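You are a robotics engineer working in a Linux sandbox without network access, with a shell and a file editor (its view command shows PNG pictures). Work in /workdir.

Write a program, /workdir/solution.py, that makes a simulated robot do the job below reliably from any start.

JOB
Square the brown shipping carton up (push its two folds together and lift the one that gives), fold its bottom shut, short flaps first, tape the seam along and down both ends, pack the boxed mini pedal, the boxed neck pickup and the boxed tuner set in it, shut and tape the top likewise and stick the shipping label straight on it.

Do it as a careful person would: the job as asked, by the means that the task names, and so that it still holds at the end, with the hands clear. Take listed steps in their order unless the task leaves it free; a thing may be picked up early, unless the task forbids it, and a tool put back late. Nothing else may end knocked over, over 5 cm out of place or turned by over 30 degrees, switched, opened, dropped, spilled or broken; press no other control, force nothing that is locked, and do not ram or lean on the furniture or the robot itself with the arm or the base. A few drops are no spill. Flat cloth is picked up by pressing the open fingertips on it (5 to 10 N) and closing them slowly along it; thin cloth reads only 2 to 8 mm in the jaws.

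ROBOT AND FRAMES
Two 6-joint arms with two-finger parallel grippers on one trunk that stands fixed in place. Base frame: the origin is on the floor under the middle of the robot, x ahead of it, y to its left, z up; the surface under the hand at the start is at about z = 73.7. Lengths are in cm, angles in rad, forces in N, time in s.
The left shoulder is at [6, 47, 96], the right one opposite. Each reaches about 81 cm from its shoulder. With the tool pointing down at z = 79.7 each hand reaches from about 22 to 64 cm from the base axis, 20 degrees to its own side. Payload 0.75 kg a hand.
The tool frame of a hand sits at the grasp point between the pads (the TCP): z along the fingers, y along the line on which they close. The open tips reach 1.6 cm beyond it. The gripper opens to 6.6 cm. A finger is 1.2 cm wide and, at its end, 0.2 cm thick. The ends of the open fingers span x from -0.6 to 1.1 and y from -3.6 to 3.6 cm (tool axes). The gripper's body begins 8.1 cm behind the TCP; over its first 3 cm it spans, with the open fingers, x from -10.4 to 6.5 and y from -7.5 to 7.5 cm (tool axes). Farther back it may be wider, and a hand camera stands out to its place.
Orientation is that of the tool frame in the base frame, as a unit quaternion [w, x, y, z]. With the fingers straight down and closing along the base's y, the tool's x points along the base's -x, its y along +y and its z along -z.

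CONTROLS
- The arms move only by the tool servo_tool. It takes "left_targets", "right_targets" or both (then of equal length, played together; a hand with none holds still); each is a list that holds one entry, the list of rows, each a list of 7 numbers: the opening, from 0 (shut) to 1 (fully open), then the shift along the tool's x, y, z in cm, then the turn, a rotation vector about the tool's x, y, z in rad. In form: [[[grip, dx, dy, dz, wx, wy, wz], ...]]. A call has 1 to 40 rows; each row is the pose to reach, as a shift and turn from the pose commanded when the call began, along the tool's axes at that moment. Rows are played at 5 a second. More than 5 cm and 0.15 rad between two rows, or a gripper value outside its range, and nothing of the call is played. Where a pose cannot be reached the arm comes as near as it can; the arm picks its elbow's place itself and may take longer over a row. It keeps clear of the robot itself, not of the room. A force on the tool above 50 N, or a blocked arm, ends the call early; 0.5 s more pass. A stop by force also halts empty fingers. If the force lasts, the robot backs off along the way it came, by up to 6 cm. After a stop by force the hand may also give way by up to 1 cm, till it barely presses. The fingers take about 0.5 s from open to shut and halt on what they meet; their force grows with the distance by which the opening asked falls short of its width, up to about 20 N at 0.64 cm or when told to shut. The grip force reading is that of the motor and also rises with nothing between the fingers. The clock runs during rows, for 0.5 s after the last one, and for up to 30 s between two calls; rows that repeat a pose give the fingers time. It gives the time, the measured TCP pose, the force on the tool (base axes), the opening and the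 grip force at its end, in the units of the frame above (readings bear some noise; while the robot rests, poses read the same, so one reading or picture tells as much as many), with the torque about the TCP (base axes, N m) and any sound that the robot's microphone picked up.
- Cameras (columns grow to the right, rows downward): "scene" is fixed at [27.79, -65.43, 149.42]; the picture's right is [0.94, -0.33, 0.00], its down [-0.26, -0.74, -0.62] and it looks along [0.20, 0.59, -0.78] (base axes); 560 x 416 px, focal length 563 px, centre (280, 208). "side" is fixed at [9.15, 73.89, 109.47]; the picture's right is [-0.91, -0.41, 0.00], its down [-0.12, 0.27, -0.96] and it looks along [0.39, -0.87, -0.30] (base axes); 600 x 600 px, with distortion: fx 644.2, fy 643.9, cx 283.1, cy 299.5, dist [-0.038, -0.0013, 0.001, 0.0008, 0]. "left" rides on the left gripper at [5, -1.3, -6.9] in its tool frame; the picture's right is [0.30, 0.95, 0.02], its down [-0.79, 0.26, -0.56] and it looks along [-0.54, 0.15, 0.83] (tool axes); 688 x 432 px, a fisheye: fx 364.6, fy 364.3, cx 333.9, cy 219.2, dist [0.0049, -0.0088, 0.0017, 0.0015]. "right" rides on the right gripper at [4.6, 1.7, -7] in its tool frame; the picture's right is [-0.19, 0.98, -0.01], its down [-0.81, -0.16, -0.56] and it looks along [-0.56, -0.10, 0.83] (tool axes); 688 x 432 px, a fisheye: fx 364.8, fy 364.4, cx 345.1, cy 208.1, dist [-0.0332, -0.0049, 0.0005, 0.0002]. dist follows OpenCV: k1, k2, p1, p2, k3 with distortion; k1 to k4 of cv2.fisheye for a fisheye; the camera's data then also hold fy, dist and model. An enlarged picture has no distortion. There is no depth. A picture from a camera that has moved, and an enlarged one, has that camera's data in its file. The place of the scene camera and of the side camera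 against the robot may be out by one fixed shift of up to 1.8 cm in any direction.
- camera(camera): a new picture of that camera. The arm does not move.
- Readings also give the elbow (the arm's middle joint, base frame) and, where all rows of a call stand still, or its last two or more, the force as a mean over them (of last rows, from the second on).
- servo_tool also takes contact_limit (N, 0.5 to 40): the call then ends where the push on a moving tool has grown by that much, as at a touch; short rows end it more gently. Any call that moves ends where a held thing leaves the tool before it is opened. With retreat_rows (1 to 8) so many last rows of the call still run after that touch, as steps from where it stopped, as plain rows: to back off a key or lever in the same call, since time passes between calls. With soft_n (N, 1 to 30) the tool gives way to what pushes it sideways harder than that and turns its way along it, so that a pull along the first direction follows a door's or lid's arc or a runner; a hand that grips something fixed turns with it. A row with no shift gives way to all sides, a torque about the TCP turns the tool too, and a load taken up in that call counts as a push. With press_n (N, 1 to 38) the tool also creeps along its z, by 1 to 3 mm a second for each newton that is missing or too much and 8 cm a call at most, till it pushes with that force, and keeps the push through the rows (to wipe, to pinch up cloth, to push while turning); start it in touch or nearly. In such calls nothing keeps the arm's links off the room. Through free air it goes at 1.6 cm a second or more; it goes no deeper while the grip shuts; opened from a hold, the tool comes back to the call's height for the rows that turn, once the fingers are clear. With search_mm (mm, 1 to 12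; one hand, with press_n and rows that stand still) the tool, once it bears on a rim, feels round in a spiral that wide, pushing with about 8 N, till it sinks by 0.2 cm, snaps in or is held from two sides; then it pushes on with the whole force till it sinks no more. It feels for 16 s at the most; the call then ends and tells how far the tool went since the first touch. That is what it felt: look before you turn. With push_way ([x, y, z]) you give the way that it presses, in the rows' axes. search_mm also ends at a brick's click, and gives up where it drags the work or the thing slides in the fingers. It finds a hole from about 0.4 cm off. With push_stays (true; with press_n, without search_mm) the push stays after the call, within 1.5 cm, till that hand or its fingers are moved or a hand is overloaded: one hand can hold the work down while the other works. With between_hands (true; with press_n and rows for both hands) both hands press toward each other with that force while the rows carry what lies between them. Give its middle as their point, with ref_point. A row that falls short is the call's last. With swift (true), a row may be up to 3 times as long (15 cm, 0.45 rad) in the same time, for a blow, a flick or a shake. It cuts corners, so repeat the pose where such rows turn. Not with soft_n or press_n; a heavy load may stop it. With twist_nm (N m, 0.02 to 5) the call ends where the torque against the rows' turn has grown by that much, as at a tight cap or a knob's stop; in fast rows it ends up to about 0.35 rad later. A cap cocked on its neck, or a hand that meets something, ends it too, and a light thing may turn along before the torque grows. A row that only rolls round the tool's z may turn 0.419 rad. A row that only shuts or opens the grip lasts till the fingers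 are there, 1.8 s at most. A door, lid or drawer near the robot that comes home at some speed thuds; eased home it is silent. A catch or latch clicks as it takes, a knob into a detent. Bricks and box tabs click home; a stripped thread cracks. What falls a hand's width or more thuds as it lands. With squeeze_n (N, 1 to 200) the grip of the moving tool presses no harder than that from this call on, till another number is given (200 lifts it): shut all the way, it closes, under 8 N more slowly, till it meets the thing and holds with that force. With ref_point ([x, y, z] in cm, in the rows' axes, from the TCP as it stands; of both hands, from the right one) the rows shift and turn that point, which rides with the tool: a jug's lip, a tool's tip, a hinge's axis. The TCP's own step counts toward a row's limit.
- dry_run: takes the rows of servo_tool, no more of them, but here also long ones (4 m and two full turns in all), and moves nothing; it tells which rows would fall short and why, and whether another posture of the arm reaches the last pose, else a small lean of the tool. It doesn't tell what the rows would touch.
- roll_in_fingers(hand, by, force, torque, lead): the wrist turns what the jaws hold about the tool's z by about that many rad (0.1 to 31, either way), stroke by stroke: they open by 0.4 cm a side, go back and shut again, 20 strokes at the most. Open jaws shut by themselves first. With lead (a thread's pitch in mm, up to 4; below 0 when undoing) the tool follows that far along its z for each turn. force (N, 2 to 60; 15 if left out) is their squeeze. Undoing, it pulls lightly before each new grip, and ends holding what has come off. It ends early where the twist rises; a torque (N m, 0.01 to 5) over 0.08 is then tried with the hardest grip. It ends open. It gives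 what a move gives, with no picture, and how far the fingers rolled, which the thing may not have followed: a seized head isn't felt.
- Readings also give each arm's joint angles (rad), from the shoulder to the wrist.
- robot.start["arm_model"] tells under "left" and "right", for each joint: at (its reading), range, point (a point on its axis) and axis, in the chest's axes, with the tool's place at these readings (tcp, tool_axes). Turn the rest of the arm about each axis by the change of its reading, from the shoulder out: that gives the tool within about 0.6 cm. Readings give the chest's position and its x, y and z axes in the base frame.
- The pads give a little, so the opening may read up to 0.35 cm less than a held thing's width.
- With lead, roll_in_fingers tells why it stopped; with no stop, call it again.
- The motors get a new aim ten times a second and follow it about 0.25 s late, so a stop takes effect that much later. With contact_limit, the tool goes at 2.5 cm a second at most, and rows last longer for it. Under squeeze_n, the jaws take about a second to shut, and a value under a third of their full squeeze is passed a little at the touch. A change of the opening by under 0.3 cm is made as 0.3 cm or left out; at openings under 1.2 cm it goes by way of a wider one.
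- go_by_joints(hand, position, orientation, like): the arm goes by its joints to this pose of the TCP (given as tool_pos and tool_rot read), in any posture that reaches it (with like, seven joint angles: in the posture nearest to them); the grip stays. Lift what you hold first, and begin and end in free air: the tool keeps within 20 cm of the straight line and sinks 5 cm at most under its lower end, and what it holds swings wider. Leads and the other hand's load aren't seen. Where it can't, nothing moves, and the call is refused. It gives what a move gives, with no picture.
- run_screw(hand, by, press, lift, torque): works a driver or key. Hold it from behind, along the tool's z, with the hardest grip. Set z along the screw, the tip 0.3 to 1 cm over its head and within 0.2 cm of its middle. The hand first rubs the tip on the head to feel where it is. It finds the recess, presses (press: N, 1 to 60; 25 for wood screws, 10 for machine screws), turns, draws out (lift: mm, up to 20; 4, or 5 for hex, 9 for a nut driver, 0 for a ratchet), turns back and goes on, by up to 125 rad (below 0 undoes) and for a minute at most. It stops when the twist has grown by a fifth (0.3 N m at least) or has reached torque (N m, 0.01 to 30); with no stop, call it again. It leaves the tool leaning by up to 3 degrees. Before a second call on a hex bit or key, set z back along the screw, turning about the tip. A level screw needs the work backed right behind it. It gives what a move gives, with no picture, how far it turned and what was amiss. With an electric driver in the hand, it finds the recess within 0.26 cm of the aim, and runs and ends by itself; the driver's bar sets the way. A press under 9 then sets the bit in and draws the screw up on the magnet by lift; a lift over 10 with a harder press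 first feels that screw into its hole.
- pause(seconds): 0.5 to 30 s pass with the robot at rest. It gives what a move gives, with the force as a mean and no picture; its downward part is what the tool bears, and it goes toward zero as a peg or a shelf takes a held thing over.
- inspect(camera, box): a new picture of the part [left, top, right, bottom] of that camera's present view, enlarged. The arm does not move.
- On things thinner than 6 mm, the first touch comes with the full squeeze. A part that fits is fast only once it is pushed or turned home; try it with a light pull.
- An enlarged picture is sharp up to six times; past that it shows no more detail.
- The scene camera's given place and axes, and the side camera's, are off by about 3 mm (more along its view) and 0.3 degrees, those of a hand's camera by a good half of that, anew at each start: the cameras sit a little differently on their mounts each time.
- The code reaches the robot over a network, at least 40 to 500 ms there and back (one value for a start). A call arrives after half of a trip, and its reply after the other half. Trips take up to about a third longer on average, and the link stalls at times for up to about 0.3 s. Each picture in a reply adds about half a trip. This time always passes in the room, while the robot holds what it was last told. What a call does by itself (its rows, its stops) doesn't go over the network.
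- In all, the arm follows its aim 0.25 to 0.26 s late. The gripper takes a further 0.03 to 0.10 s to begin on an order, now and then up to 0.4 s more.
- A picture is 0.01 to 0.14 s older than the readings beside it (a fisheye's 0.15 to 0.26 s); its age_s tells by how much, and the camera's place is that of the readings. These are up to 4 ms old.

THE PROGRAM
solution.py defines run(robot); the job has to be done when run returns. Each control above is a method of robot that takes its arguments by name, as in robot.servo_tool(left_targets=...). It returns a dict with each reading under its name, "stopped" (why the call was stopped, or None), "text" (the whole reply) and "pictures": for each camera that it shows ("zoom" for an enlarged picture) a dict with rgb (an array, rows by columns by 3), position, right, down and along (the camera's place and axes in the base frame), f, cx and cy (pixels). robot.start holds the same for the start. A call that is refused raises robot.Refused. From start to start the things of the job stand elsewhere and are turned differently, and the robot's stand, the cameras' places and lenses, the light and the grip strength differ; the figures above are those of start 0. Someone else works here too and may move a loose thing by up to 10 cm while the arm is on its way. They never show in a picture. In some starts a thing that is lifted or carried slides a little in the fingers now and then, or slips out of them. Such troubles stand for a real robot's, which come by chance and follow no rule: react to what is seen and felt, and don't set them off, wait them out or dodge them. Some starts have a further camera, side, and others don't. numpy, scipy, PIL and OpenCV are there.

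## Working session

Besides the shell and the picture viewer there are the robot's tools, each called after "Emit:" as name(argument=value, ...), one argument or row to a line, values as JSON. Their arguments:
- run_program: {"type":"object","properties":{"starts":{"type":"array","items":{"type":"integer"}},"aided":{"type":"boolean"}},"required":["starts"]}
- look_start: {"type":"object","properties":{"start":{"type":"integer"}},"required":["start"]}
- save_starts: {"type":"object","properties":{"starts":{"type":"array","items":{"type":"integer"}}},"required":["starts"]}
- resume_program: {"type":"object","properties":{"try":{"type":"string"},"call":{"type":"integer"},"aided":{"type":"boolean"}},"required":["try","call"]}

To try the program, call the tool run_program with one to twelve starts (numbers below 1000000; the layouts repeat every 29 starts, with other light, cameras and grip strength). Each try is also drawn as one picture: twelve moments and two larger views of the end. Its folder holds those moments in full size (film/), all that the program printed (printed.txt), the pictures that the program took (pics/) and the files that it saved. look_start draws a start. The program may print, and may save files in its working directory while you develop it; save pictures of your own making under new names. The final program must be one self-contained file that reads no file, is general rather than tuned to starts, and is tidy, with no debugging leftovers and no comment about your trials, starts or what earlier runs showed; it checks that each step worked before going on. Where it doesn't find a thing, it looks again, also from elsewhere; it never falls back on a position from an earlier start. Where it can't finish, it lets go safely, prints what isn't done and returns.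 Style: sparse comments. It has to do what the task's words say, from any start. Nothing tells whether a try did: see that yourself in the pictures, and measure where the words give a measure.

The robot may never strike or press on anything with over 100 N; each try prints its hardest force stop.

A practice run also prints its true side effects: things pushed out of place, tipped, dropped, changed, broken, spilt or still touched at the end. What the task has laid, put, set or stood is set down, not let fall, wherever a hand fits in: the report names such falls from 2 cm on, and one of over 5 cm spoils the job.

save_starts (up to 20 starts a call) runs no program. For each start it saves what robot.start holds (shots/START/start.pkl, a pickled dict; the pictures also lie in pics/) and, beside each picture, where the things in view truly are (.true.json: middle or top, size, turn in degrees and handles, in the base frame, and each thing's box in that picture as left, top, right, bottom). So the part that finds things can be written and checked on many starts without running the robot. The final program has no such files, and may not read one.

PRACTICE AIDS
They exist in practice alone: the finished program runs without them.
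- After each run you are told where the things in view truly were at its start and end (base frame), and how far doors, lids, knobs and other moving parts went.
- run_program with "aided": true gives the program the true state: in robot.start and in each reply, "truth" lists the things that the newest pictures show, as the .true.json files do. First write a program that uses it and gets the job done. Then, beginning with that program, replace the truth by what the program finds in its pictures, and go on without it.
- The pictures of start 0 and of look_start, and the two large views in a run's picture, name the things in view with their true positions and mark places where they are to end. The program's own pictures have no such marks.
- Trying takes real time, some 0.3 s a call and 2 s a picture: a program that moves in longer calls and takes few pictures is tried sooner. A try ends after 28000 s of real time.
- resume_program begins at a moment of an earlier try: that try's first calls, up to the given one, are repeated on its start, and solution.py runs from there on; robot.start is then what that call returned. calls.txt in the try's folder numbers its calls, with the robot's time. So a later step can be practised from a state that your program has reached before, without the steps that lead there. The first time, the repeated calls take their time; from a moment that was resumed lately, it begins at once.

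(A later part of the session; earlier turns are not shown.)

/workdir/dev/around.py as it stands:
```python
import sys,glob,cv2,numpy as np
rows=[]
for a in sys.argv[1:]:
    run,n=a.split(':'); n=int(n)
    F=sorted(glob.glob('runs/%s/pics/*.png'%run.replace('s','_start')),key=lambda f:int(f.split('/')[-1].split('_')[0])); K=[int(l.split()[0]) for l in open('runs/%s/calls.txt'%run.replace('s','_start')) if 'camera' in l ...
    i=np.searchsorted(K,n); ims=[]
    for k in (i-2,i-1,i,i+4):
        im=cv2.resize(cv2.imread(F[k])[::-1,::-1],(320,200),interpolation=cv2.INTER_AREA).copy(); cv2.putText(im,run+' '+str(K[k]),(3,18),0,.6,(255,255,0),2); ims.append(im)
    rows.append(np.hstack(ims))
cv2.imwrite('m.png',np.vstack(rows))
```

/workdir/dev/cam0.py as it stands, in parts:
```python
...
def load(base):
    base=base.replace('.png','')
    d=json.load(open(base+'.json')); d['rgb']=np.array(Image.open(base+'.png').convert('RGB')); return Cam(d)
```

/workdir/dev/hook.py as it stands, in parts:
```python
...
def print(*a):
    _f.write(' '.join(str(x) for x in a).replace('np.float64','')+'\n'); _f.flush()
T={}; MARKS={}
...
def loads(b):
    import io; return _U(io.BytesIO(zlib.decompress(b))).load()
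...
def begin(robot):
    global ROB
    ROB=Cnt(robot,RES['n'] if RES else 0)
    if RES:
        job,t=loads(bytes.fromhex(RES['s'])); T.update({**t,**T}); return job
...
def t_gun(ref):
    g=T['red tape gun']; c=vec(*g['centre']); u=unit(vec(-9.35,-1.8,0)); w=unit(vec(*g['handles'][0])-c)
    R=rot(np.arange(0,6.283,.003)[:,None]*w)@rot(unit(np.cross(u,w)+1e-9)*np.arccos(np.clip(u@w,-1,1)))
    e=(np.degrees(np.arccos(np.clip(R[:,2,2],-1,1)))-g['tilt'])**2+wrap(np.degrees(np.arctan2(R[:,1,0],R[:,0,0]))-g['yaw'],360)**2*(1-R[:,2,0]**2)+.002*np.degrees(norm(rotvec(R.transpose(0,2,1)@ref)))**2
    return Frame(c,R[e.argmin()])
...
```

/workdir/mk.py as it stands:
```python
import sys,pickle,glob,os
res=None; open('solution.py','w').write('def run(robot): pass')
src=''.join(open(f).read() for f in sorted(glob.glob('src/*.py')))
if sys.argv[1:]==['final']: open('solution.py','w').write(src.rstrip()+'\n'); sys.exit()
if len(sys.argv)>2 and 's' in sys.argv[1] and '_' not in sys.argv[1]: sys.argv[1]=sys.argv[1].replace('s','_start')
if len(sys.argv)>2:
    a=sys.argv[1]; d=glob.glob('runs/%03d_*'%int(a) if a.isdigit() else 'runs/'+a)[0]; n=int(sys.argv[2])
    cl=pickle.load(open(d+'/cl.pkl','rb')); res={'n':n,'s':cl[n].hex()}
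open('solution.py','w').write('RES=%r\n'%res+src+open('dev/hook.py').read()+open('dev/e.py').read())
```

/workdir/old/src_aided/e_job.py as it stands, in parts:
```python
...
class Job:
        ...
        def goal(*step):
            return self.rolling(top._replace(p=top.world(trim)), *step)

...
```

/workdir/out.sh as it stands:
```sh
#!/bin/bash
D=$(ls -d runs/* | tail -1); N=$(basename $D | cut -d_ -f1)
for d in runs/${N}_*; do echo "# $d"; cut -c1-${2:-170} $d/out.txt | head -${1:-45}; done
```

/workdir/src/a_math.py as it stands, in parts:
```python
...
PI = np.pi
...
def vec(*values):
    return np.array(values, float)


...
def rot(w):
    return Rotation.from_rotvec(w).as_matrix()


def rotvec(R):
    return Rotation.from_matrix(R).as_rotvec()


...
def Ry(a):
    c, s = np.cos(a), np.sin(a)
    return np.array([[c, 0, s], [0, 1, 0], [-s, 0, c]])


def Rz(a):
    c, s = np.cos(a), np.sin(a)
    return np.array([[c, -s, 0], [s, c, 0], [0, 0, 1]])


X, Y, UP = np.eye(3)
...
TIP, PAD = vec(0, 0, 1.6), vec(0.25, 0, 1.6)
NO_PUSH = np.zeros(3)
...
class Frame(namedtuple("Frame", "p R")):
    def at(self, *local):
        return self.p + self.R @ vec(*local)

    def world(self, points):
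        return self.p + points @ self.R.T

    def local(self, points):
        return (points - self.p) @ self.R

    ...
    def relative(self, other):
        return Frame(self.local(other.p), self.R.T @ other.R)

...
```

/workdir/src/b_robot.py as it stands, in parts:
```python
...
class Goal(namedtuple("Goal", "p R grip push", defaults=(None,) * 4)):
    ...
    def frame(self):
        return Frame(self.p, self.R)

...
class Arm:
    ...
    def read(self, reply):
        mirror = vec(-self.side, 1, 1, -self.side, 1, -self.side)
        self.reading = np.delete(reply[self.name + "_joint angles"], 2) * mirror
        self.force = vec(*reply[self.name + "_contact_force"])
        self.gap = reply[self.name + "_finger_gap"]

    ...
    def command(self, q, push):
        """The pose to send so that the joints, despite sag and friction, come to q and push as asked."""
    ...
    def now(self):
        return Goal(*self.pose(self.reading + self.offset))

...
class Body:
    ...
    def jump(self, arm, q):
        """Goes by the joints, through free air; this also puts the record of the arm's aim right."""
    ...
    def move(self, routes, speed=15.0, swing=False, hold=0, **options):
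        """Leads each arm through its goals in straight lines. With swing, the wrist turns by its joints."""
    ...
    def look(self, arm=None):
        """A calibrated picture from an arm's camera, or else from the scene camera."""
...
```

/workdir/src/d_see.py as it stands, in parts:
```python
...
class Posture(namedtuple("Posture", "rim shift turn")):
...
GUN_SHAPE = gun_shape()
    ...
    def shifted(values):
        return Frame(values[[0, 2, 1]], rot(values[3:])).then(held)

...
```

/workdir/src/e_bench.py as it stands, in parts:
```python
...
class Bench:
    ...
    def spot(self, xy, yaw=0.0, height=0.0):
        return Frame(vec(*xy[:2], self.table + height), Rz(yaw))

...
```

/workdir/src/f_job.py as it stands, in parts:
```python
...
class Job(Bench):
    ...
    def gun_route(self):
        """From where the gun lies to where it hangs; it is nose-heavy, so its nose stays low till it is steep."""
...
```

```bash
cd /workdir && python3 - <<'E'
import json,glob
for f in glob.glob('shots/210/pics/*.true.json'):
    d=json.load(open(f)); d=d if isinstance(d,list) else d.get('things',d)
    for t in d:
        if 'gun' in t['name']: print(t)
E
sed -n 495,568p runs/159_start219/calls.txt | awk '{printf "%s:%s%s ", $1, $2, substr($4,1,1)}'; echo;  sed -n 512,579p runs/159_start218/calls.txt | awk '{printf "%s:%s%s ", $1, $2, substr($4,1,1)}'; grep -n -i "refus" runs/159_start219/calls.txt; python3 dev/around.py 159s219:516
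```

```text
495:975.3s 496:976.1s 497:978.9s 498:978.9c 499:982.7s 500:982.8c 501:985.6s 502:985.6c 503:989.1s 504:991.5s 505:992.5s 506:993.9s 507:994.8s 508:996.0s 509:997.6s 510:998.8s 511:1000.0s 512:1003.3s 513:1005.7s 514:1007.3s 515:1008.1s 516:1010.4s 517:1011.2g 518:1012.0g 519:1020.7s 520:1023.2s 521:1024.1s 522:1028.5s 523:1034.1s 524:1035.9s 525:1037.1s 526:1038.7s 527:1042.5s 528:1042.6c 529:1042.7c 530:1045.3s 531:1045.4c 532:1045.5c 533:1051.6s 534:1051.7c 535:1051.8c 536:1054.8s 537:1054.9c 538:1063.9s 539:1064.7s 540:1064.8c 541:1067.1s 542:1068.9s 543:1072.0s 544:1075.2s 545:1075.3c 546:1076.2s 547:1078.2s 548:1080.4s 549:1080.5c 550:1082.9s 551:1083.0c 552:1086.3s 553:1088.5s 554:1090.3s 555:1091.5s 556:1094.8s 557:1102.2s 558:1103.6s 559:1105.0s 560:1105.8s 561:1114.4s 562:1115.6s 563:1115.7c 564:1115.8c 565:1118.4s 566:1118.5c 567:1118.6c 568:1124.2s 
512:1179.8s 513:1181.1s 514:1183.8s 515:1186.7s 516:1187.0c 517:1191.1s 518:1191.5c 519:1194.8s 520:1195.2c 521:1198.7s 522:1201.4s 523:1202.6s 524:1204.3s 525:1205.5s 526:1207.0s 527:1208.9s 528:1210.4s 529:1213.9s 530:1216.6s 531:1218.4s 532:1219.5s 533:1225.7s 534:1233.1s 535:1235.3s 536:1236.7s 537:1238.6s 538:1242.3s 539:1242.7c 540:1243.2c 541:1246.2s 542:1246.7c 543:1247.2c 544:1253.7s 545:1254.1c 546:1254.7c 547:1258.4s 548:1258.8c 549:1268.3s 550:1269.6s 551:1269.9c 552:1272.7s 553:1274.8s 554:1278.3s 555:1281.8s 556:1282.2c 557:1283.7s 558:1286.3s 559:1288.8s 560:1289.2c 561:1292.0s 562:1292.4c 563:1296.1s 564:1298.5s 565:1300.6s 566:1302.1s 567:1305.8s 568:1313.4s 569:1315.2s 570:1316.9s 571:1318.2s 572:1327.1s 573:1328.6s 574:1329.0c 575:1329.5c 576:1332.6s 577:1333.0c 578:1333.5c 579:1339.5s 
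```

View /workdir/m.png

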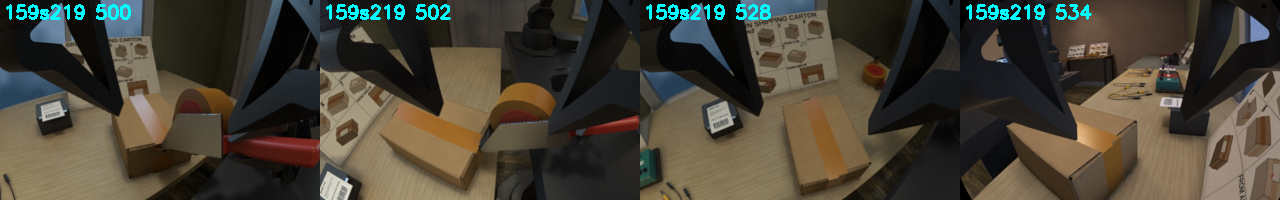

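```bash
cd /workdir && cat dev/env.py && python3 - <<'E'
exec(open('dev/env.py').read())
import glob,pickle
G=[]
for d in sorted(glob.glob('runs/1[2-5]*_start*/cl.pkl')):
    s=int(d.split('start')[1].split('/')[0])
    try:
        cl=pickle.load(open(d,'rb')); j,t=loads(cl[min(cl)])
        G.append((s%29,*j.gun.p[:2].round(1),round(j.gun.yaw,2)))
    except Exception as e: pass
G=np.array(G); print(G[G[:,0]==7]); print(G.min(0),G.max(0),len(G))
E
```

```text
import glob,sys,os,json
RES=None; ROB=object()
for _n in sorted(glob.glob('src/*.py')): exec(compile(open(_n).read(),_n,'exec'))
exec(open('dev/hook.py').read().replace("_f=open('out.txt','w')\ndef print","def _print").replace('Arm.between=between',''))
def data(pat):
    for f in sorted(f for p in pat.split() for f in glob.glob('runs/'+p+'.pkl')):
        d=loads(pickle.load(open(f,'rb'))); T.clear(); T.update(d['T'])
        for v in d['views']:
            if not hasattr(v,'gap'): v.gap=6.6
            v.maps={}
        if not hasattr(d['views'][0].arm,'white'):
            k=f.split('/')[1]; k=k if glob.glob('runs/'+k+'/*survey.pkl') else sorted(glob.glob('runs/*_'+k[4:]+'/*survey.pkl'))[-1].split('/')[1]
            if k not in WH: sv=loads(pickle.load(open(glob.glob('runs/'+k+'/*survey.pkl')[0],'rb')))['views']; WH[k]={c:white_point([v for v in sv if v.arm and v.arm.name==c]) for c in('left','right')}
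            for v in d['views']:
                if v.arm: v.arm.white=WH[k][v.arm.name]
        yield f[5:-4].replace('_start','s').replace('/d_',' '),d
SURVEYS='040_start0/*survey 056*/*survey 075*/*survey'
WH={}
def draw(v,shape=None,h=300):
    im=cv2.resize(v.rgb,None,fx=2,fy=2)
    if shape is not None:
        P=shape.points(); ok=v.shows(P)&~shape.hides(P,v.p)
        for x,y in v.project(P[ok]): cv2.circle(im,(int(2*x+1),int(2*y+1)),3,(0,255,255),-1)
    return cv2.resize(im[::-1,::-1] if v.arm else im,(int(h*1.6),h),interpolation=cv2.INTER_AREA)
def sheet(ims,c=3):
    ims=ims+[0*ims[0]]*(-len(ims)%c); cv2.imwrite('m.png',np.vstack([np.hstack(ims[i:i+c]) for i in range(0,len(ims),c)])[...,::-1])

def views_of(run,*ns):
    f=open(glob.glob('runs/'+run.replace('s','_start'))[0]+'/views.pkl','rb'); out=[]
    while True:
        try: n,b=pickle.load(f)
        except EOFError: return out
        if not ns: out.append(n)
        elif ns[0]<=n<=ns[-1]: v,t=loads(b); v.rgb=cv2.imdecode(v.rgb,1); T.clear(); T.update(t); out.append(v)
[[  7.    47.4  -40.5    0.47]
 [  7.    47.4  -40.4    0.48]]
[  0.    36.4  -60.5   -0.88] [ 28.    53.8  -38.     1.27] 59
```

```bash
cd /workdir && grep -n "HANDLE\b" src/d_see.py src/a_math.py src/c_view.py | head -3; cp dev/e.py dev/e_go.py; cat > dev/e.py <<'E'
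def run(robot):
  try:
    begin(robot); j=Job(ROB); a=j.right; j.table=74.5; j.gun=j.spot((47.4,-40.5),0.47,3.05)
    ref=Rz(-1.9)@Ry(PI/2); j.look(a); j.held_gun=a.now.frame.relative(t_gun(ref))
    print('pad',j.held_gun.local(PAD),'rot',rotvec(j.held_gun.R),j.held_gun.R)
    a.weight,a.balance=4.0,j.held_gun.at(2,0,0)
    j.body.jump(a,a.q)
    for g in [a.aim]+[goal.shifted(2.7*UP) for goal in j.gun_route()[::-1]][:5]:
        j.move({a:g._replace(grip=0.0)},10.0) ; j.look(a); t=t_gun(a.now.R@j.held_gun.R); h=a.now.frame.relative(t)
        print(ROB.n,ROB.last['clock'],a.gap,t.p,'pad',h.local(PAD),rotvec(j.held_gun.R.T@h.R),'nose',t.world(GUN_SHAPE.lines[:,0])[:,2].min()-j.table)
  except Exception: print(traceback.format_exc()[-420:])
E
sed -i 's/a=j.right; j.table/a=j.right; a.grip=0.0; j.table/' dev/e.py; python3 mk.py
```

```text
src/d_see.py:8:ROLL, ROLLER, ROLLER_RADIUS, HANDLE = vec(3.6, 0.86), vec(14.0, -5.22, 0), 1.25, vec(-5.3, -1.87, -1.0)
```

Emit:
resume_program(
  try="159_start210",
  call=251,
  aided=true,
)

```text
start 210: the program ran to its end; ended at 549 s after 14 calls; force stops 0; side effects: ship gun is still touched; picture: runs/163_start210/film.png
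truly, at the start (base frame, cm): brown shipping carton middle [42.2, 1.3, 74.8], turned -84.0 degrees; boxed mini pedal middle [37.8, 21.4, 76.8], turned 126.0 degrees; brown shipping carton inside top [37.8, 0.9, 83.5], turned -84.0 degrees; boxed neck pickup middle [39.3, 31.8, 76.5], turned -31.0 degrees; boxed tuner set middle [27.2, 24.8, 76.6], turned 110.0 degrees; shipping label middle [56.7, 27.4, 82.2], turned -84.0 degrees; power plug middle [44.3, 41.1, 75.3], turned -102.0 degrees; brown shipping carton front bottom flap middle [32.9, 0.4, 74.8], turned to 0.0 degrees (shut 90.0, open 0.0); brown shipping carton left bottom flap middle [32.9, 3.9, 75.5], turned to 0.0 degrees (shut 90.0, open 0.0); power plug middle [37.6, 42.2, 75.2], turned -120.0 degrees; brown shipping carton back bottom flap middle [34.5, -16.5, 75.8], turned to 0.0 degrees (shut 90.0, open 0.0); label feeder middle [59.3, 27.6, 78.4], turned -84.0 degrees; power lead middle [32.0, 40.4, 75.1]; brown shipping carton right bottom flap middle [35.2, -19.9, 75.1], turned to -0.0 degrees (shut 90.0, open 0.0); brown shipping carton left wall middle [41.9, 4.8, 75.5], turned to 2.0 degrees (shut 90.0, open 0.0); brown shipping carton back wall middle [43.9, -15.6, 75.8], turned to 178.0 degrees (shut 90.0, open 0.0)
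truly, at the end (base frame, cm): brown shipping carton middle [37.8, -13.8, 88.3], turned -22.0 degrees; boxed mini pedal middle [53.8, 40.4, 76.8], turned 167.0 degrees; brown shipping carton inside top [40.9, -5.8, 92.8], turned -22.0 degrees; boxed neck pickup middle [42.9, 28.4, 76.5], turned -52.0 degrees; boxed tuner set middle [27.2, 24.8, 76.6], turned 110.0 degrees; shipping label middle [56.7, 27.4, 82.2], turned -84.0 degrees; red tape gun middle [50.0, -40.5, 99.5], turned -21.0 degrees; brown shipping carton back bottom flap middle [43.2, -2.0, 93.4], turned to 90.3 degrees (shut 90.0, open 0.0); brown shipping carton back wall middle [44.7, 2.1, 88.3], turned to 92.3 degrees (shut 90.0, open 0.0); brown shipping carton left bottom flap middle [33.9, -3.1, 93.0], turned to 90.0 degrees (shut 90.0, open 0.0); brown shipping carton right bottom flap middle [48.6, -8.6, 93.0], turned to 90.0 degrees (shut 90.0, open 0.0); brown shipping carton front bottom flap middle [39.3, -9.8, 93.4], turned to 90.3 degrees (shut 90.0, open 0.0); brown shipping carton left wall middle [29.9, -1.4, 88.3], turned to 87.7 degrees (shut 90.0, open 0.0); brown shipping carton back top flap middle [44.7, 1.9, 78.9], turned to 1.8 degrees (shut 90.0, open 0.0); brown shipping carton right wall middle [52.6, -10.4, 88.3], turned to 87.7 degrees (shut 90.0, open 0.0); brown shipping carton left top flap middle [29.9, -1.4, 79.3], turned to 0.0 degrees (shut 90.0, open 0.0)
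truly, parts that move: brown shipping carton front bottom flap turns from 90 (shut) to 0 (open) degrees: 0 at the start, 0 to 90.3 on the way, 90.3 at the end; brown shipping carton left bottom flap turns from 90 (shut) to 0 (open) degrees: 0 at the start, 0 to 90 on the way, 90 at the end; brown shipping carton back bottom flap turns from 90 (shut) to 0 (open) degrees: 0 at the start, 0 to 90.3 on the way, 90.3 at the end; brown shipping carton right bottom flap turns from 90 (shut) to 0 (open) degrees: -0 at the start, -0 to 90 on the way, 90 at the end; brown shipping carton left wall turns from 90 (shut) to 0 (open) degrees: 2 at the start, 2 to 87.7 on the way, 87.7 at the end; brown shipping carton back wall turns from 90 (shut) to 0 (open) degrees: 178 at the start, 92.3 to 178 on the way, 92.3 at the end; brown shipping carton back top flap turns from 90 (shut) to 0 (open) degrees: 1.8 at the start, 1.8 to 1.8 on the way, 1.8 at the end; brown shipping carton right wall turns from 90 (shut) to 0 (open) degrees: 87.7 at the start, 87.7 to 87.7 on the way, 87.7 at the end
```

```bash
cd /workdir && ./out.sh; cp old/solution_158.py solution.py
```

```text
# runs/163_start210
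pad [-6.16 -1.87 -3.23] rot [ 0.09 -2.7   0.16] [[-0.9  -0.09 -0.42]
 [-0.04  0.99 -0.13]
 [ 0.43 -0.1  -0.9 ]]
4 537.7 1.87 [ 51.6 -35.4 112.1] pad [-6.19 -1.82 -3.12] [-0.01  0.    0.01] nose 22.29460378412834
6 540.0 1.87 [ 51.3 -35.4 103. ] pad [-6.3  -1.73 -3.2 ] [0.01 0.   0.  ] nose 13.129970553646459
8 542.1 1.87 [ 50.8 -37.1 101.8] pad [-6.14 -1.86 -3.09] [-0.  0. -0.] nose 12.241077091119223
10 544.1 1.87 [ 50.8 -39.1 101.3] pad [-6.01 -2.04 -3.15] [-0.02  0.01 -0.03] nose 12.625435039533613
12 546.4 1.87 [ 51.2 -40.6 101. ] pad [-5.75 -2.11 -3.33] [ 0.01  0.01 -0.03] nose 13.789886904115733
14 548.4 1.87 [ 50.  -40.5  99.5] pad [-5.7  -1.7  -3.48] [-0.1   0.01 -0.03] nose 12.551185797124916
```

```bash
cd /workdir && cat > dev/e.py <<'E'
def run(robot):
  try:
    begin(robot); j=Job(ROB); a=j.right; a.grip=0.0; j.table=74.5; j.gun=j.spot((47.4,-40.5),0.47,3.05)
    R=rot(vec(0.09,-2.7,0.16)); j.held_gun=Frame(PAD-R@vec(-6.16,-1.87,-3.23),R)
    a.weight,a.balance=4.0,j.held_gun.at(2,0,0); a.sent=a.command(a.q,NO_PUSH)
    try: j.move({a:[goal.shifted(2.7*UP) for goal in j.gun_route()[::-1]][:8]},10.0)
    except Failed as e: print(e)
    print(ROB.heard)
    j.look(a); j.look(); t=t_gun(a.now.R@j.held_gun.R); h=a.now.frame.relative(t)
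    print(ROB.n,ROB.last['clock'],a.gap,t.p,'pad',h.local(PAD),rotvec(j.held_gun.R.T@h.R),'nose',t.world(GUN_SHAPE.lines[:,0])[:,2].min()-j.table)
  except Exception: print(traceback.format_exc()[-420:])
E
python3 mk.py; grep -h "roller err" runs/15[1-7]_*/out.txt runs/14[0-9]_*/out.txt | awk '{print $NF}' | sort -n | uniq -c | tr '\n' ';'
```

```text
      1 -3.7;      1 -3.6;      4 -3.5;      6 -3.4;     13 -3.3;     25 -3.2;     32 -3.1;     33 -3.0;     19 -2.9;     11 -2.8;     10 -2.7;     12 -2.6;      3 -2.5;      2 -2.4;      2 -2.3;      1 -2.2;      2 -2.1;      2 -1.8;      1 -1.7;      2 -1.6;      2 -1.5;      2 -1.3;      1 -1.2;
```

Emit:
resume_program(
  try="159_start210",
  call=251,
  aided=true,
)

```text
start 210: the program ran to its end; ended at 543 s after 3 calls; force stops 0; side effects: ship gun is still touched; picture: runs/164_start210/film.png
truly, at the start (base frame, cm): brown shipping carton middle [42.2, 1.3, 74.8], turned -84.0 degrees; boxed mini pedal middle [37.8, 21.4, 76.8], turned 126.0 degrees; brown shipping carton inside top [37.8, 0.9, 83.5], turned -84.0 degrees; boxed neck pickup middle [39.3, 31.8, 76.5], turned -31.0 degrees; boxed tuner set middle [27.2, 24.8, 76.6], turned 110.0 degrees; shipping label middle [56.7, 27.4, 82.2], turned -84.0 degrees; power plug middle [44.3, 41.1, 75.3], turned -102.0 degrees; brown shipping carton front bottom flap middle [32.9, 0.4, 74.8], turned to 0.0 degrees (shut 90.0, open 0.0); brown shipping carton left bottom flap middle [32.9, 3.9, 75.5], turned to 0.0 degrees (shut 90.0, open 0.0); power plug middle [37.6, 42.2, 75.2], turned -120.0 degrees; brown shipping carton back bottom flap middle [34.5, -16.5, 75.8], turned to 0.0 degrees (shut 90.0, open 0.0);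 label feeder middle [59.3, 27.6, 78.4], turned -84.0 degrees; power lead middle [32.0, 40.4, 75.1]; brown shipping carton right bottom flap middle [35.2, -19.9, 75.1], turned to -0.0 degrees (shut 90.0, open 0.0); brown shipping carton left wall middle [41.9, 4.8, 75.5], turned to 2.0 degrees (shut 90.0, open 0.0); brown shipping carton back wall middle [43.9, -15.6, 75.8], turned to 178.0 degrees (shut 90.0, open 0.0)
truly, at the end (base frame, cm): brown shipping carton middle [37.8, -13.8, 88.3], turned -22.0 degrees; boxed mini pedal middle [53.8, 40.4, 76.8], turned 167.0 degrees; brown shipping carton inside top [40.9, -5.8, 92.8], turned -22.0 degrees; boxed neck pickup middle [42.9, 28.4, 76.5], turned -52.0 degrees; boxed tuner set middle [27.2, 24.8, 76.6], turned 110.0 degrees; shipping label middle [56.7, 27.4, 82.2], turned -84.0 degrees; red tape gun middle [46.0, -41.4, 90.6], turned 25.0 degrees; brown shipping carton back bottom flap middle [43.2, -2.0, 93.4], turned to 90.3 degrees (shut 90.0, open 0.0); brown shipping carton back wall middle [44.7, 2.1, 88.3], turned to 92.3 degrees (shut 90.0, open 0.0); brown shipping carton left bottom flap middle [33.9, -3.1, 93.0], turned to 90.0 degrees (shut 90.0, open 0.0); brown shipping carton right bottom flap middle [48.6, -8.6, 93.0], turned to 90.0 degrees (shut 90.0, open 0.0); brown shipping carton front bottom flap middle [39.3, -9.8, 93.4], turned to 90.3 degrees (shut 90.0, open 0.0); brown shipping carton left wall middle [29.9, -1.4, 88.3], turned to 87.7 degrees (shut 90.0, open 0.0); brown shipping carton back top flap middle [44.7, 1.9, 78.9], turned to 1.8 degrees (shut 90.0, open 0.0); brown shipping carton right wall middle [52.6, -10.4, 88.3], turned to 87.7 degrees (shut 90.0, open 0.0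); brown shipping carton left top flap middle [29.9, -1.4, 79.3], turned to 0.0 degrees (shut 90.0, open 0.0)
truly, parts that move: brown shipping carton front bottom flap turns from 90 (shut) to 0 (open) degrees: 0 at the start, 0 to 90.3 on the way, 90.3 at the end; brown shipping carton left bottom flap turns from 90 (shut) to 0 (open) degrees: 0 at the start, 0 to 90 on the way, 90 at the end; brown shipping carton back bottom flap turns from 90 (shut) to 0 (open) degrees: 0 at the start, 0 to 90.3 on the way, 90.3 at the end; brown shipping carton right bottom flap turns from 90 (shut) to 0 (open) degrees: -0 at the start, -0 to 90 on the way, 90 at the end; brown shipping carton left wall turns from 90 (shut) to 0 (open) degrees: 2 at the start, 2 to 87.7 on the way, 87.7 at the end; brown shipping carton back wall turns from 90 (shut) to 0 (open) degrees: 178 at the start, 92.3 to 178 on the way, 92.3 at the end; brown shipping carton back top flap turns from 90 (shut) to 0 (open) degrees: 1.8 at the start, 1.8 to 1.8 on the way, 1.8 at the end; brown shipping carton right wall turns from 90 (shut) to 0 (open) degrees: 87.7 at the start, 87.7 to 87.7 on the way, 87.7 at the end
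```

```bash
cd /workdir && ./out.sh; cp old/solution_158.py solution.py
```

```text
# runs/164_start210

3 542.5 1.84 [ 46.  -41.4  90.6] pad [-5.56 -1.86 -3.72] [-0.06  0.03 -0.02] nose 2.3887499690429337
```

```bash
cd /workdir && cat > solution.py <<'E'
def run(robot):
    print('\n'.join(l[:330] for l in robot.start['text'].split('\n') if not l.startswith(('left','chest'))))
    for c in ('right','scene'):
        r=robot.camera(camera=c)
        for t in r.get('truth',[]):
            if 'gun' in t['name']: print(c,t)
E
```

```text
(no output)
```

Emit:
resume_program(
  try="159_start210",
  call=252,
  aided=true,
)

```text
start 210: the program ran to its end; ended at 545 s after 2 calls; force stops 0; side effects: ship gun is still touched; picture: runs/165_start210/film.png
truly, at the start (base frame, cm): brown shipping carton middle [42.2, 1.3, 74.8], turned -84.0 degrees; boxed mini pedal middle [37.8, 21.4, 76.8], turned 126.0 degrees; brown shipping carton inside top [37.8, 0.9, 83.5], turned -84.0 degrees; boxed neck pickup middle [39.3, 31.8, 76.5], turned -31.0 degrees; boxed tuner set middle [27.2, 24.8, 76.6], turned 110.0 degrees; shipping label middle [56.7, 27.4, 82.2], turned -84.0 degrees; power plug middle [44.3, 41.1, 75.3], turned -102.0 degrees; brown shipping carton front bottom flap middle [32.9, 0.4, 74.8], turned to 0.0 degrees (shut 90.0, open 0.0); brown shipping carton left bottom flap middle [32.9, 3.9, 75.5], turned to 0.0 degrees (shut 90.0, open 0.0); power plug middle [37.6, 42.2, 75.2], turned -120.0 degrees; brown shipping carton back bottom flap middle [34.5, -16.5, 75.8], turned to 0.0 degrees (shut 90.0, open 0.0); label feeder middle [59.3, 27.6, 78.4], turned -84.0 degrees; power lead middle [32.0, 40.4, 75.1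]; brown shipping carton right bottom flap middle [35.2, -19.9, 75.1], turned to -0.0 degrees (shut 90.0, open 0.0); brown shipping carton left wall middle [41.9, 4.8, 75.5], turned to 2.0 degrees (shut 90.0, open 0.0); brown shipping carton back wall middle [43.9, -15.6, 75.8], turned to 178.0 degrees (shut 90.0, open 0.0)
truly, at the end (base frame, cm): brown shipping carton middle [37.8, -13.8, 88.3], turned -22.0 degrees; boxed mini pedal middle [53.8, 40.4, 76.8], turned 167.0 degrees; brown shipping carton inside top [40.9, -5.8, 92.8], turned -22.0 degrees; boxed neck pickup middle [42.9, 28.4, 76.5], turned -52.0 degrees; boxed tuner set middle [27.2, 24.8, 76.6], turned 110.0 degrees; shipping label middle [56.7, 27.4, 82.2], turned -84.0 degrees; red tape gun middle [47.0, -40.2, 85.2], turned 28.0 degrees; brown shipping carton back bottom flap middle [43.2, -2.0, 93.4], turned to 90.3 degrees (shut 90.0, open 0.0); brown shipping carton back wall middle [44.7, 2.1, 88.3], turned to 92.3 degrees (shut 90.0, open 0.0); brown shipping carton left bottom flap middle [33.9, -3.1, 93.0], turned to 90.0 degrees (shut 90.0, open 0.0); brown shipping carton right bottom flap middle [48.6, -8.6, 93.0], turned to 90.0 degrees (shut 90.0, open 0.0); brown shipping carton front bottom flap middle [39.3, -9.8, 93.4], turned to 90.3 degrees (shut 90.0, open 0.0); brown shipping carton left wall middle [29.9, -1.4, 88.3], turned to 87.7 degrees (shut 90.0, open 0.0); brown shipping carton back top flap middle [44.7, 1.9, 78.9], turned to 1.8 degrees (shut 90.0, open 0.0); brown shipping carton right wall middle [52.6, -10.4, 88.3], turned to 87.7 degrees (shut 90.0, open 0.0); brown shipping carton front top flap middle [37.8, -13.8, 78.9], turned to 0.7 degrees (shut 90.0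, open 0.0)
truly, parts that move: brown shipping carton front bottom flap turns from 90 (shut) to 0 (open) degrees: 0 at the start, 0 to 90.3 on the way, 90.3 at the end; brown shipping carton left bottom flap turns from 90 (shut) to 0 (open) degrees: 0 at the start, 0 to 90 on the way, 90 at the end; brown shipping carton back bottom flap turns from 90 (shut) to 0 (open) degrees: 0 at the start, 0 to 90.3 on the way, 90.3 at the end; brown shipping carton right bottom flap turns from 90 (shut) to 0 (open) degrees: -0 at the start, -0 to 90 on the way, 90 at the end; brown shipping carton left wall turns from 90 (shut) to 0 (open) degrees: 2 at the start, 2 to 87.7 on the way, 87.7 at the end; brown shipping carton back wall turns from 90 (shut) to 0 (open) degrees: 178 at the start, 92.3 to 178 on the way, 92.3 at the end; brown shipping carton back top flap turns from 90 (shut) to 0 (open) degrees: 1.8 at the start, 1.8 to 1.8 on the way, 1.8 at the end; brown shipping carton right wall turns from 90 (shut) to 0 (open) degrees: 87.7 at the start, 87.7 to 87.7 on the way, 87.7 at the end
clock: 543.9
right_tool_pos: [42.49, -44.53, 86.36]
right_tool_rot: [0.013, -0.256, 0.967, -0.001]
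right_contact_force: [11.7, 1.5, -8.3]
right_moment: [-0.32, 0.43, 0.02]
right_finger_gap: 1.9
right_finger_force: 27.2
right_joint angles: [0.066, 0.206, 0.0, 2.002, 0.003, 0.909, -0.452]
right_elbow: [17.91, -46.2, 124.19]
right joints allow a turn about the tool's z of: [3.491, -2.618]
right {'name': 'red tape gun', 'centre': [47.0, -40.2, 85.2], 'size': [30.7, 12.5, 5.8], 'yaw': 28.0, 'tilt': 27, 'foot_top_z': [75.4, 95.0], 'handles': [[40.5, -45.6, 89.5]]}
scene {'name': 'red tape gun', 'centre': [47.0, -40.2, 85.2], 'size': [30.7, 12.5, 5.8], 'yaw': 28.0, 'tilt': 27, 'foot_top_z': [75.4, 95.0], 'handles': [[40.5, -45.6, 89.5]]}
```

```bash
cd /workdir && cp old/solution_158.py solution.py
```

```text
(no output)
```

```bash
cd /workdir && cp dev/e_go.py dev/e.py && sed -n 82,135p src/f_job.py && sed -n 242,285p src/f_job.py && grep -n "^BOXES" -A2 src/d_see.py; grep go_by runs/159_start216/calls.txt; python3 - <<'E'
import glob,cv2,numpy as np
ims=[]
for run,ns in (('159_start210',(377,393,409,427)),):
    F=sorted(glob.glob('runs/%s/pics/*.png'%run),key=lambda f:int(f.split('/')[-1].split('_')[0])); K=[int(l.split()[0]) for l in open('runs/%s/calls.txt'%run) if 'camera' in l]; F=F[-len(K):]
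    for n in ns: ims.append(cv2.resize(cv2.imread(F[K.index(n)])[::-1,::-1],(480,300),interpolation=cv2.INTER_AREA))
cv2.imwrite('m.png',np.vstack([np.hstack(ims[:2]),np.hstack(ims[2:])]))
E
```

```text
    def box_grasp(self, name, packing, frame=None):
        """The first grasp across a box, by tilt, sideways lean and place along it, that the left hand has room for."""
        frame, size = frame or self.boxes[name], self.sizes[name]
        blocks = [(self.spot(self.label.at(3.2, 0, 0), self.label.yaw), FEEDER),
                  (self.spot(self.label.p, self.label.yaw), LABEL + FEEDER * UP)]
        blocks += [(self.spot(box.p, box.yaw), self.sizes[other] - 1.3)
                   for other, box in self.boxes.items() if other != name]
        if self.posture:
            blocks.append((self.carton, vec(2 * END, 2 * SIDE, WALL + FLAP)))
        elif packing:
            blocks.append((self.spot(self.PACKING), vec(2 * SIDE, 2 * END, WALL + FLAP) + 2))

        def ease(goal):
            return min(self.left.ease(goal, 9), 0.1 * hand_room(goal, blocks) - 0.03)

        for tilt, sideways, along in [PACKING_GRASP] if packing else ANY_GRASP:
            tip, tool = vec(along, 0, size[2] / 2 - 2.4), Rx(sideways) @ pointing(0, tilt)
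            goal = max((tip_at(frame.p + R @ tip, R @ tool, 1.0) for R in (frame.R, frame.R @ Rz(PI))), key=ease)
            if ease(goal) > (0.06 if packing and not self.posture else 0.02):
                return goal

    def take_box(self, name, packing):
        """Lifts a box; gives its frame in the tool's axes."""
        arm, size = self.left, self.sizes[name]
        shape, goal = box_shape(size), self.box_grasp(name, packing)
        if not goal:
            raise Failed(f"the {name} is out of reach")
        frame = self.confirm(name, arm, goal.shifted(5 * UP), shape, self.boxes[name])
        frame, trim = self.spot(frame.p, frame.yaw, size[2] / 2), arm.lag
        goal = Goal(*frame.then(self.boxes[name].relative(goal.frame))).shifted(trim)
        self.move({arm: goal.shifted(1.4 * UP)}, 6.0)
        if arm.lag[2] < trim[2] - 0.5 or not self.move({arm: goal}, 6.0):
            raise Failed(f"a finger landed on the {name}")
        self.move({arm: Goal(grip=0.0)}, hold=4, squeeze_n=14)
        if abs(arm.gap - size[1]) > 0.7:
            self.let_go(arm, 5)
            raise Failed(f"the fingers missed the {name}")
        up = unit(UP @ arm.now.R * (1, 0, 1))
        held = Frame(arm.now.frame.local(frame.p) * (1, 0, 1), np.c_[np.cross(Y, up), Y, up])
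        arm.weight, arm.load, arm.origin = 1.5, held.world(shape.lines[:, 0]), goal
        self.move({arm: goal.shifted(7 * UP)}, 8.0, hold=2)
        return self.see_held(name, arm, [self.look(arm)], shape, held, 0.02)

    @staticmethod
    def holding(frame, held, push=NO_PUSH):
        """The goal that brings a held thing to a frame."""
        R = frame.R @ held.R.T
        return Goal(frame.p - R @ held.p, R, None, push)

    def set_down(self, goal):
        self.travel({self.left: goal.shifted(2.5 * UP)})
        self.move({self.left: goal}, 4.0)
        self.let_go(self.left, 6)

    def ready_to_pack(self):
        self.see_carton((UPRIGHT, OPEN, self.carton.yaw))
        self.position(self.PACKING, -PI / 2, 2)

    def shove(self):
        """Pushes the first box up against the near wall, which the right hand backs from outside."""
        def inside(y, z, force=0.0):
            R = self.carton.R @ Rx(0.08 * y) @ pointing(0, 0.3)
            return tip_at(self.carton.at(0, y, z), R, 0.0, -force * self.carton.R[:, 1], PAD)

        def outside(x, gap, force=0.0):
            R = self.carton.R @ pointing(PI / 2, 0.72)
            return tip_at(self.carton.at(x, -SIDE - gap, 9.3), R, 1.0, force * self.carton.R[:, 1])

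        left, right = self.arms
        pushing = ((-0.2, 2.8), (-1.0, 2.8), (-1.2, 2.8), (-3.7, 2.8, 2.5), (-2.4, 3.5))
        backing = ((16, 2), (2, 2), (2, 0.5), (2, 0.3, 2.5), (2, 2), (16, 2))
        self.travel({left: inside(-0.2, 8), right: outside(16, 2)})
        self.move({left: [inside(*step) for step in pushing], right: [outside(*step) for step in backing]}, 6.0)
        self.move({left: inside(-2.4, 22)}, 10.0)
        self.ready_to_pack()

    def put_in(self, name, turn, *route):
        def packed():
            return gaps_to(self.carton, vec(LONG, SHORT), self.boxes[name].p) == 0

        def put():
            self.ready_to_pack()
            self.see_box(name)
            if not packed():
                self.stow(name, turn, route)
            self.see_packed(name, Frame(vec(0, *route[-1]), turn))

        self.achieve(put, packed, tries=5)

    def pack(self):
        """The boxes go in the middle, where they leave room to bend the short flaps down."""
        self.put_in("neck pickup", Rx(-0.4), (-4, 24), (-4, 15), (-4, 9), (-4.2, 6), (-4.2, 3.4))
        self.put_in("mini pedal", Rz(PI / 2), (1.5, 23), (1.5, 19), (2.7, 15), (2.7, 8),
                    (3.7, 7.5), (3.2, 7.5), (3.2, 2.4))
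        self.put_in("tuner set", Rz(PI / 2), (1.5, 23), (1.5, 19), (2.3, 15), (2.3, 6.4))
        self.see_carton((UPRIGHT, OPEN, -PI / 2))

    # ------------------------------------------------------------ squaring up
5:BOXES = {"mini pedal": vec(10.8, 5.5, 4.2), "neck pickup": vec(10.0, 5.2, 3.6), "tuner set": vec(11.2, 5.0, 3.8)}
6-BOX_TINTS = {"mini pedal": "orange", "neck pickup": "blue", "tuner set": "green"}
7-LABEL, FEEDER = vec(11.4, 7.6, 0), vec(10.6, 12, 7.5)
1 0.9 s go_by_joints
2 1.9 s go_by_joints
```

View /workdir/m.png

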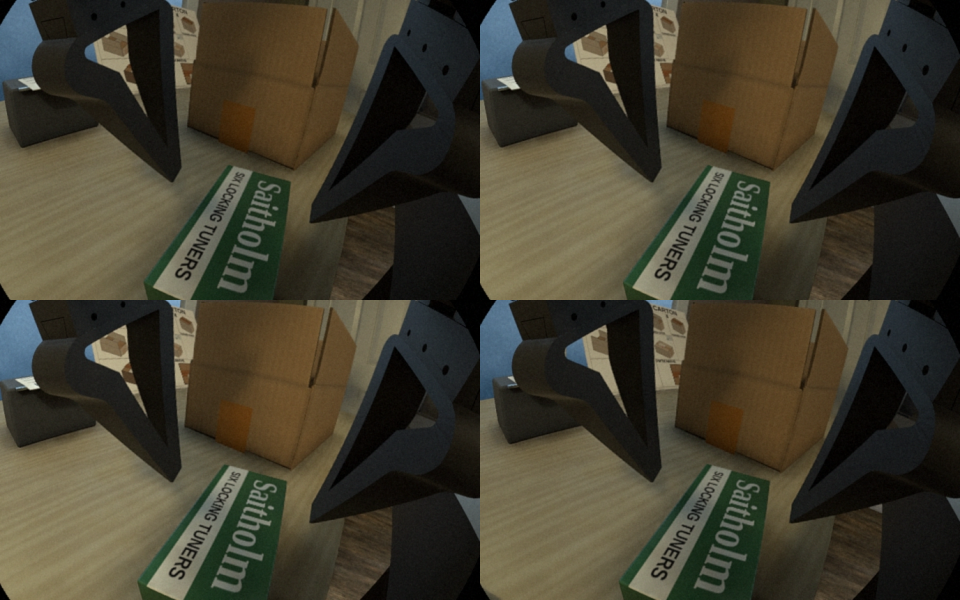

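```bash
cd /workdir && cat > solution.py <<'E'
def run(robot):
    print('\n'.join(l[:430] for l in robot.start['text'].split('\n') if not l.startswith(('right','chest'))))
E
```

```text
(no output)
```

Emit:
resume_program(
  try="159_start210",
  call=379,
)

```text
start 210: the program ran to its end; ended at 844 s after 0 calls; force stops 0; side effects: the hand isn't clear of ship tuners; picture: runs/166_start210/film.png
truly, at the start (base frame, cm): brown shipping carton middle [42.2, 1.3, 74.8], turned -84.0 degrees; boxed mini pedal middle [37.8, 21.4, 76.8], turned 126.0 degrees; brown shipping carton inside top [37.8, 0.9, 83.5], turned -84.0 degrees; boxed neck pickup middle [39.3, 31.8, 76.5], turned -31.0 degrees; boxed tuner set middle [27.2, 24.8, 76.6], turned 110.0 degrees; shipping label middle [56.7, 27.4, 82.2], turned -84.0 degrees; power plug middle [44.3, 41.1, 75.3], turned -102.0 degrees; brown shipping carton front bottom flap middle [32.9, 0.4, 74.8], turned to 0.0 degrees (shut 90.0, open 0.0); brown shipping carton left bottom flap middle [32.9, 3.9, 75.5], turned to 0.0 degrees (shut 90.0, open 0.0); power plug middle [37.6, 42.2, 75.2], turned -120.0 degrees; brown shipping carton back bottom flap middle [34.5, -16.5, 75.8], turned to 0.0 degrees (shut 90.0, open 0.0); label feeder middle [59.3, 27.6, 78.4], turned -84.0 degrees; power lead middle [32.0, 40.4, 75.1]; brown shipping carton right bottom flap middle [35.2, -19.9, 75.1], turned to -0.0 degrees (shut 90.0, open 0.0); brown shipping carton left wall middle [41.9, 4.8, 75.5], turned to 2.0 degrees (shut 90.0, open 0.0); brown shipping carton back wall middle [43.9, -15.6, 75.8], turned to 178.0 degrees (shut 90.0, open 0.0)
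truly, at the end (base frame, cm): brown shipping carton middle [29.3, -2.4, 79.9], turned 90.0 degrees; boxed mini pedal middle [41.0, -2.0, 77.1], turned -180.0 degrees; brown shipping carton inside top [38.0, -2.4, 75.4], turned 90.0 degrees; boxed neck pickup middle [32.1, -2.3, 77.2], turned -90.0 degrees; boxed tuner set middle [27.2, 24.8, 76.6], turned 110.0 degrees; shipping label middle [56.7, 27.4, 82.2], turned -84.0 degrees; power lead middle [32.0, 40.4, 75.1]; brown shipping carton right wall middle [38.0, 10.1, 79.9], turned to 87.7 degrees (shut 90.0, open 0.0); power plug middle [37.6, 42.2, 75.2], turned -120.0 degrees; brown shipping carton right top flap middle [38.0, 10.1, 88.9], turned to 0.0 degrees (shut 90.0, open 0.0); brown shipping carton right bottom flap middle [38.1, 5.8, 75.2], turned to 89.9 degrees (shut 90.0, open 0.0); power plug middle [44.3, 41.1, 75.3], turned -102.0 degrees; patch lead middle [25.7, 52.5, 75.0]; patch plug middle [37.1, 52.5, 75.3], turned -75.0 degrees; brown shipping carton front bottom flap middle [33.6, -2.4, 74.8], turned to 90.2 degrees (shut 90.0, open 0.0); brown shipping carton left top flap middle [38.0, -14.2, 88.9], turned to 0.4 degrees (shut 90.0, open 0.0)
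truly, parts that move: brown shipping carton front bottom flap turns from 90 (shut) to 0 (open) degrees: 0 at the start, 0 to 90.3 on the way, 90.2 at the end; brown shipping carton left bottom flap turns from 90 (shut) to 0 (open) degrees: 0 at the start, 0 to 90 on the way, 89.9 at the end; brown shipping carton back bottom flap turns from 90 (shut) to 0 (open) degrees: 0 at the start, 0 to 90.3 on the way, 90.2 at the end; brown shipping carton right bottom flap turns from 90 (shut) to 0 (open) degrees: -0 at the start, -0 to 90 on the way, 89.9 at the end; brown shipping carton left wall turns from 90 (shut) to 0 (open) degrees: 2 at the start, 2 to 87.7 on the way, 87.7 at the end; brown shipping carton back wall turns from 90 (shut) to 0 (open) degrees: 178 at the start, 92.3 to 178 on the way, 92.3 at the end; brown shipping carton right wall turns from 90 (shut) to 0 (open) degrees: 87.7 at the start, 87.7 to 87.7 on the way, 87.7 at the end; brown shipping carton front top flap turns from 90 (shut) to 0 (open) degrees: 0.7 at the start, -1 to 0.7 on the way, -1 at the end
clock: 843.9
left_tool_pos: [26.04, 25.89, 77.49]
left_tool_rot: [0.166, 0.569, 0.798, -0.111]
left_contact_force: [-1.9, 1.5, 1.7]
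left_moment: [0.11, -0.06, 0.12]
left_finger_gap: 6.6
left_finger_force: 0.0
left_joint angles: [0.672, 0.209, 0.0, 2.588, 1.595, 0.202, -2.128]
left_elbow: [15.4, 39.5, 124.11]
left hand out of reach, approached as far as the arm can: row 2 (row 2: the arm would meet the robot's body; short by 0.4 cm and 0.0 rad)
left joints allow a turn about the tool's z of: [0.0, -2.269]
```

```bash
cd /workdir && cp old/solution_158.py solution.py; grep -h "  ! " runs/1[2-5][0-9]_*/out.txt | cut -c1-220 | head -20
```

```text
  ! 419 ["right hand out of reach, approached as far as the arm can: row 1 (row 1: the arm can't take that pose from this posture; short by 0.0 cm and 0.052 rad)"]
  ! 379 ["left hand out of reach, approached as far as the arm can: row 1 (row 1: the arm would meet the robot's body; short by 1.3 cm and 0.035 rad)"]
  ! 383 ["left hand out of reach, approached as far as the arm can: row 6 (row 6: the arm would meet the robot's body; short by 1.3 cm and 0.035 rad)"]
  ! 394 ["left hand out of reach, approached as far as the arm can: row 40 (row 40: the arm would meet the robot's body; short by 1.6 cm and 0.035 rad)"]
  ! 398 ["left hand out of reach, approached as far as the arm can: row 6 (row 6: the arm would meet the robot's body; short by 1.3 cm and 0.017 rad)"]
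  ! 409 ["left hand out of reach, approached as far as the arm can: row 39 (row 39: the arm would meet the robot's body; short by 1.4 cm and 0.035 rad)"]
  ! 413 ["left hand out of reach, approached as far as the arm can: row 6 (row 6: the arm would meet the robot's body; short by 1.5 cm and 0.035 rad)"]
  ! 425 ["left hand out of reach, approached as far as the arm can: row 2 (row 2: the arm would meet the robot's body; short by 1.4 cm and 0.035 rad)"]
  ! 429 ["left hand out of reach, approached as far as the arm can: row 6 (row 6: the arm would meet the robot's body; short by 1.5 cm and 0.035 rad)"]
  ! 448 ["left hand out of reach, approached as far as the arm can: row 2 (row 2: the arm would meet the robot's body; short by 1.5 cm and 0.035 rad)"]
  ! 452 ["left hand out of reach, approached as far as the arm can: row 6 (row 6: the arm would meet the robot's body; short by 1.5 cm and 0.035 rad)"]
  ! 341 ['left hand out of reach, approached as far as the arm can: row 21 (row 21: joint 4, 6 at its end (1 is at the shoulder); short by 0.7 cm and 0.07 rad)']
  ! 352 ['left hand out of reach, approached as far as the arm can: row 10 (row 10: joint 4 at its end (1 is at the shoulder); short by 1.3 cm and 0.035 rad)']
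  ! 218 ['right hand out of reach, approached as far as the arm can: row 39 (row 39: joint 6 at its end (1 is at the shoulder); short by 0.2 cm and 0.105 rad)']
  ! 425 ["right hand out of reach, approached as far as the arm can: row 1 (row 1: the arm can't take that pose from this posture; short by 0.0 cm and 0.052 rad)"]
  ! 233 ['right hand out of reach, approached as far as the arm can: row 30 (row 30: joint 6 at its end (1 is at the shoulder); short by 0.2 cm and 0.105 rad)']
  ! 624 ['left hand out of reach, approached as far as the arm can: row 26 (row 26: joint 4 at its end (1 is at the shoulder); short by 0.3 cm and 0.052 rad)']
  ! 629 ['left hand out of reach, approached as far as the arm can: row 21 (row 21: joint 4 at its end (1 is at the shoulder); short by 0.6 cm and 0.105 rad)']
  ! 633 ['left hand out of reach, approached as far as the arm can: row 19 (row 19: joint 4 at its end (1 is at the shoulder); short by 0.4 cm and 0.052 rad)']
  ! 199 ['left hand out of reach, approached as far as the arm can: row 3 (row 3: the arm is stretched; short by 0.9 cm and 0.035 rad)']
```

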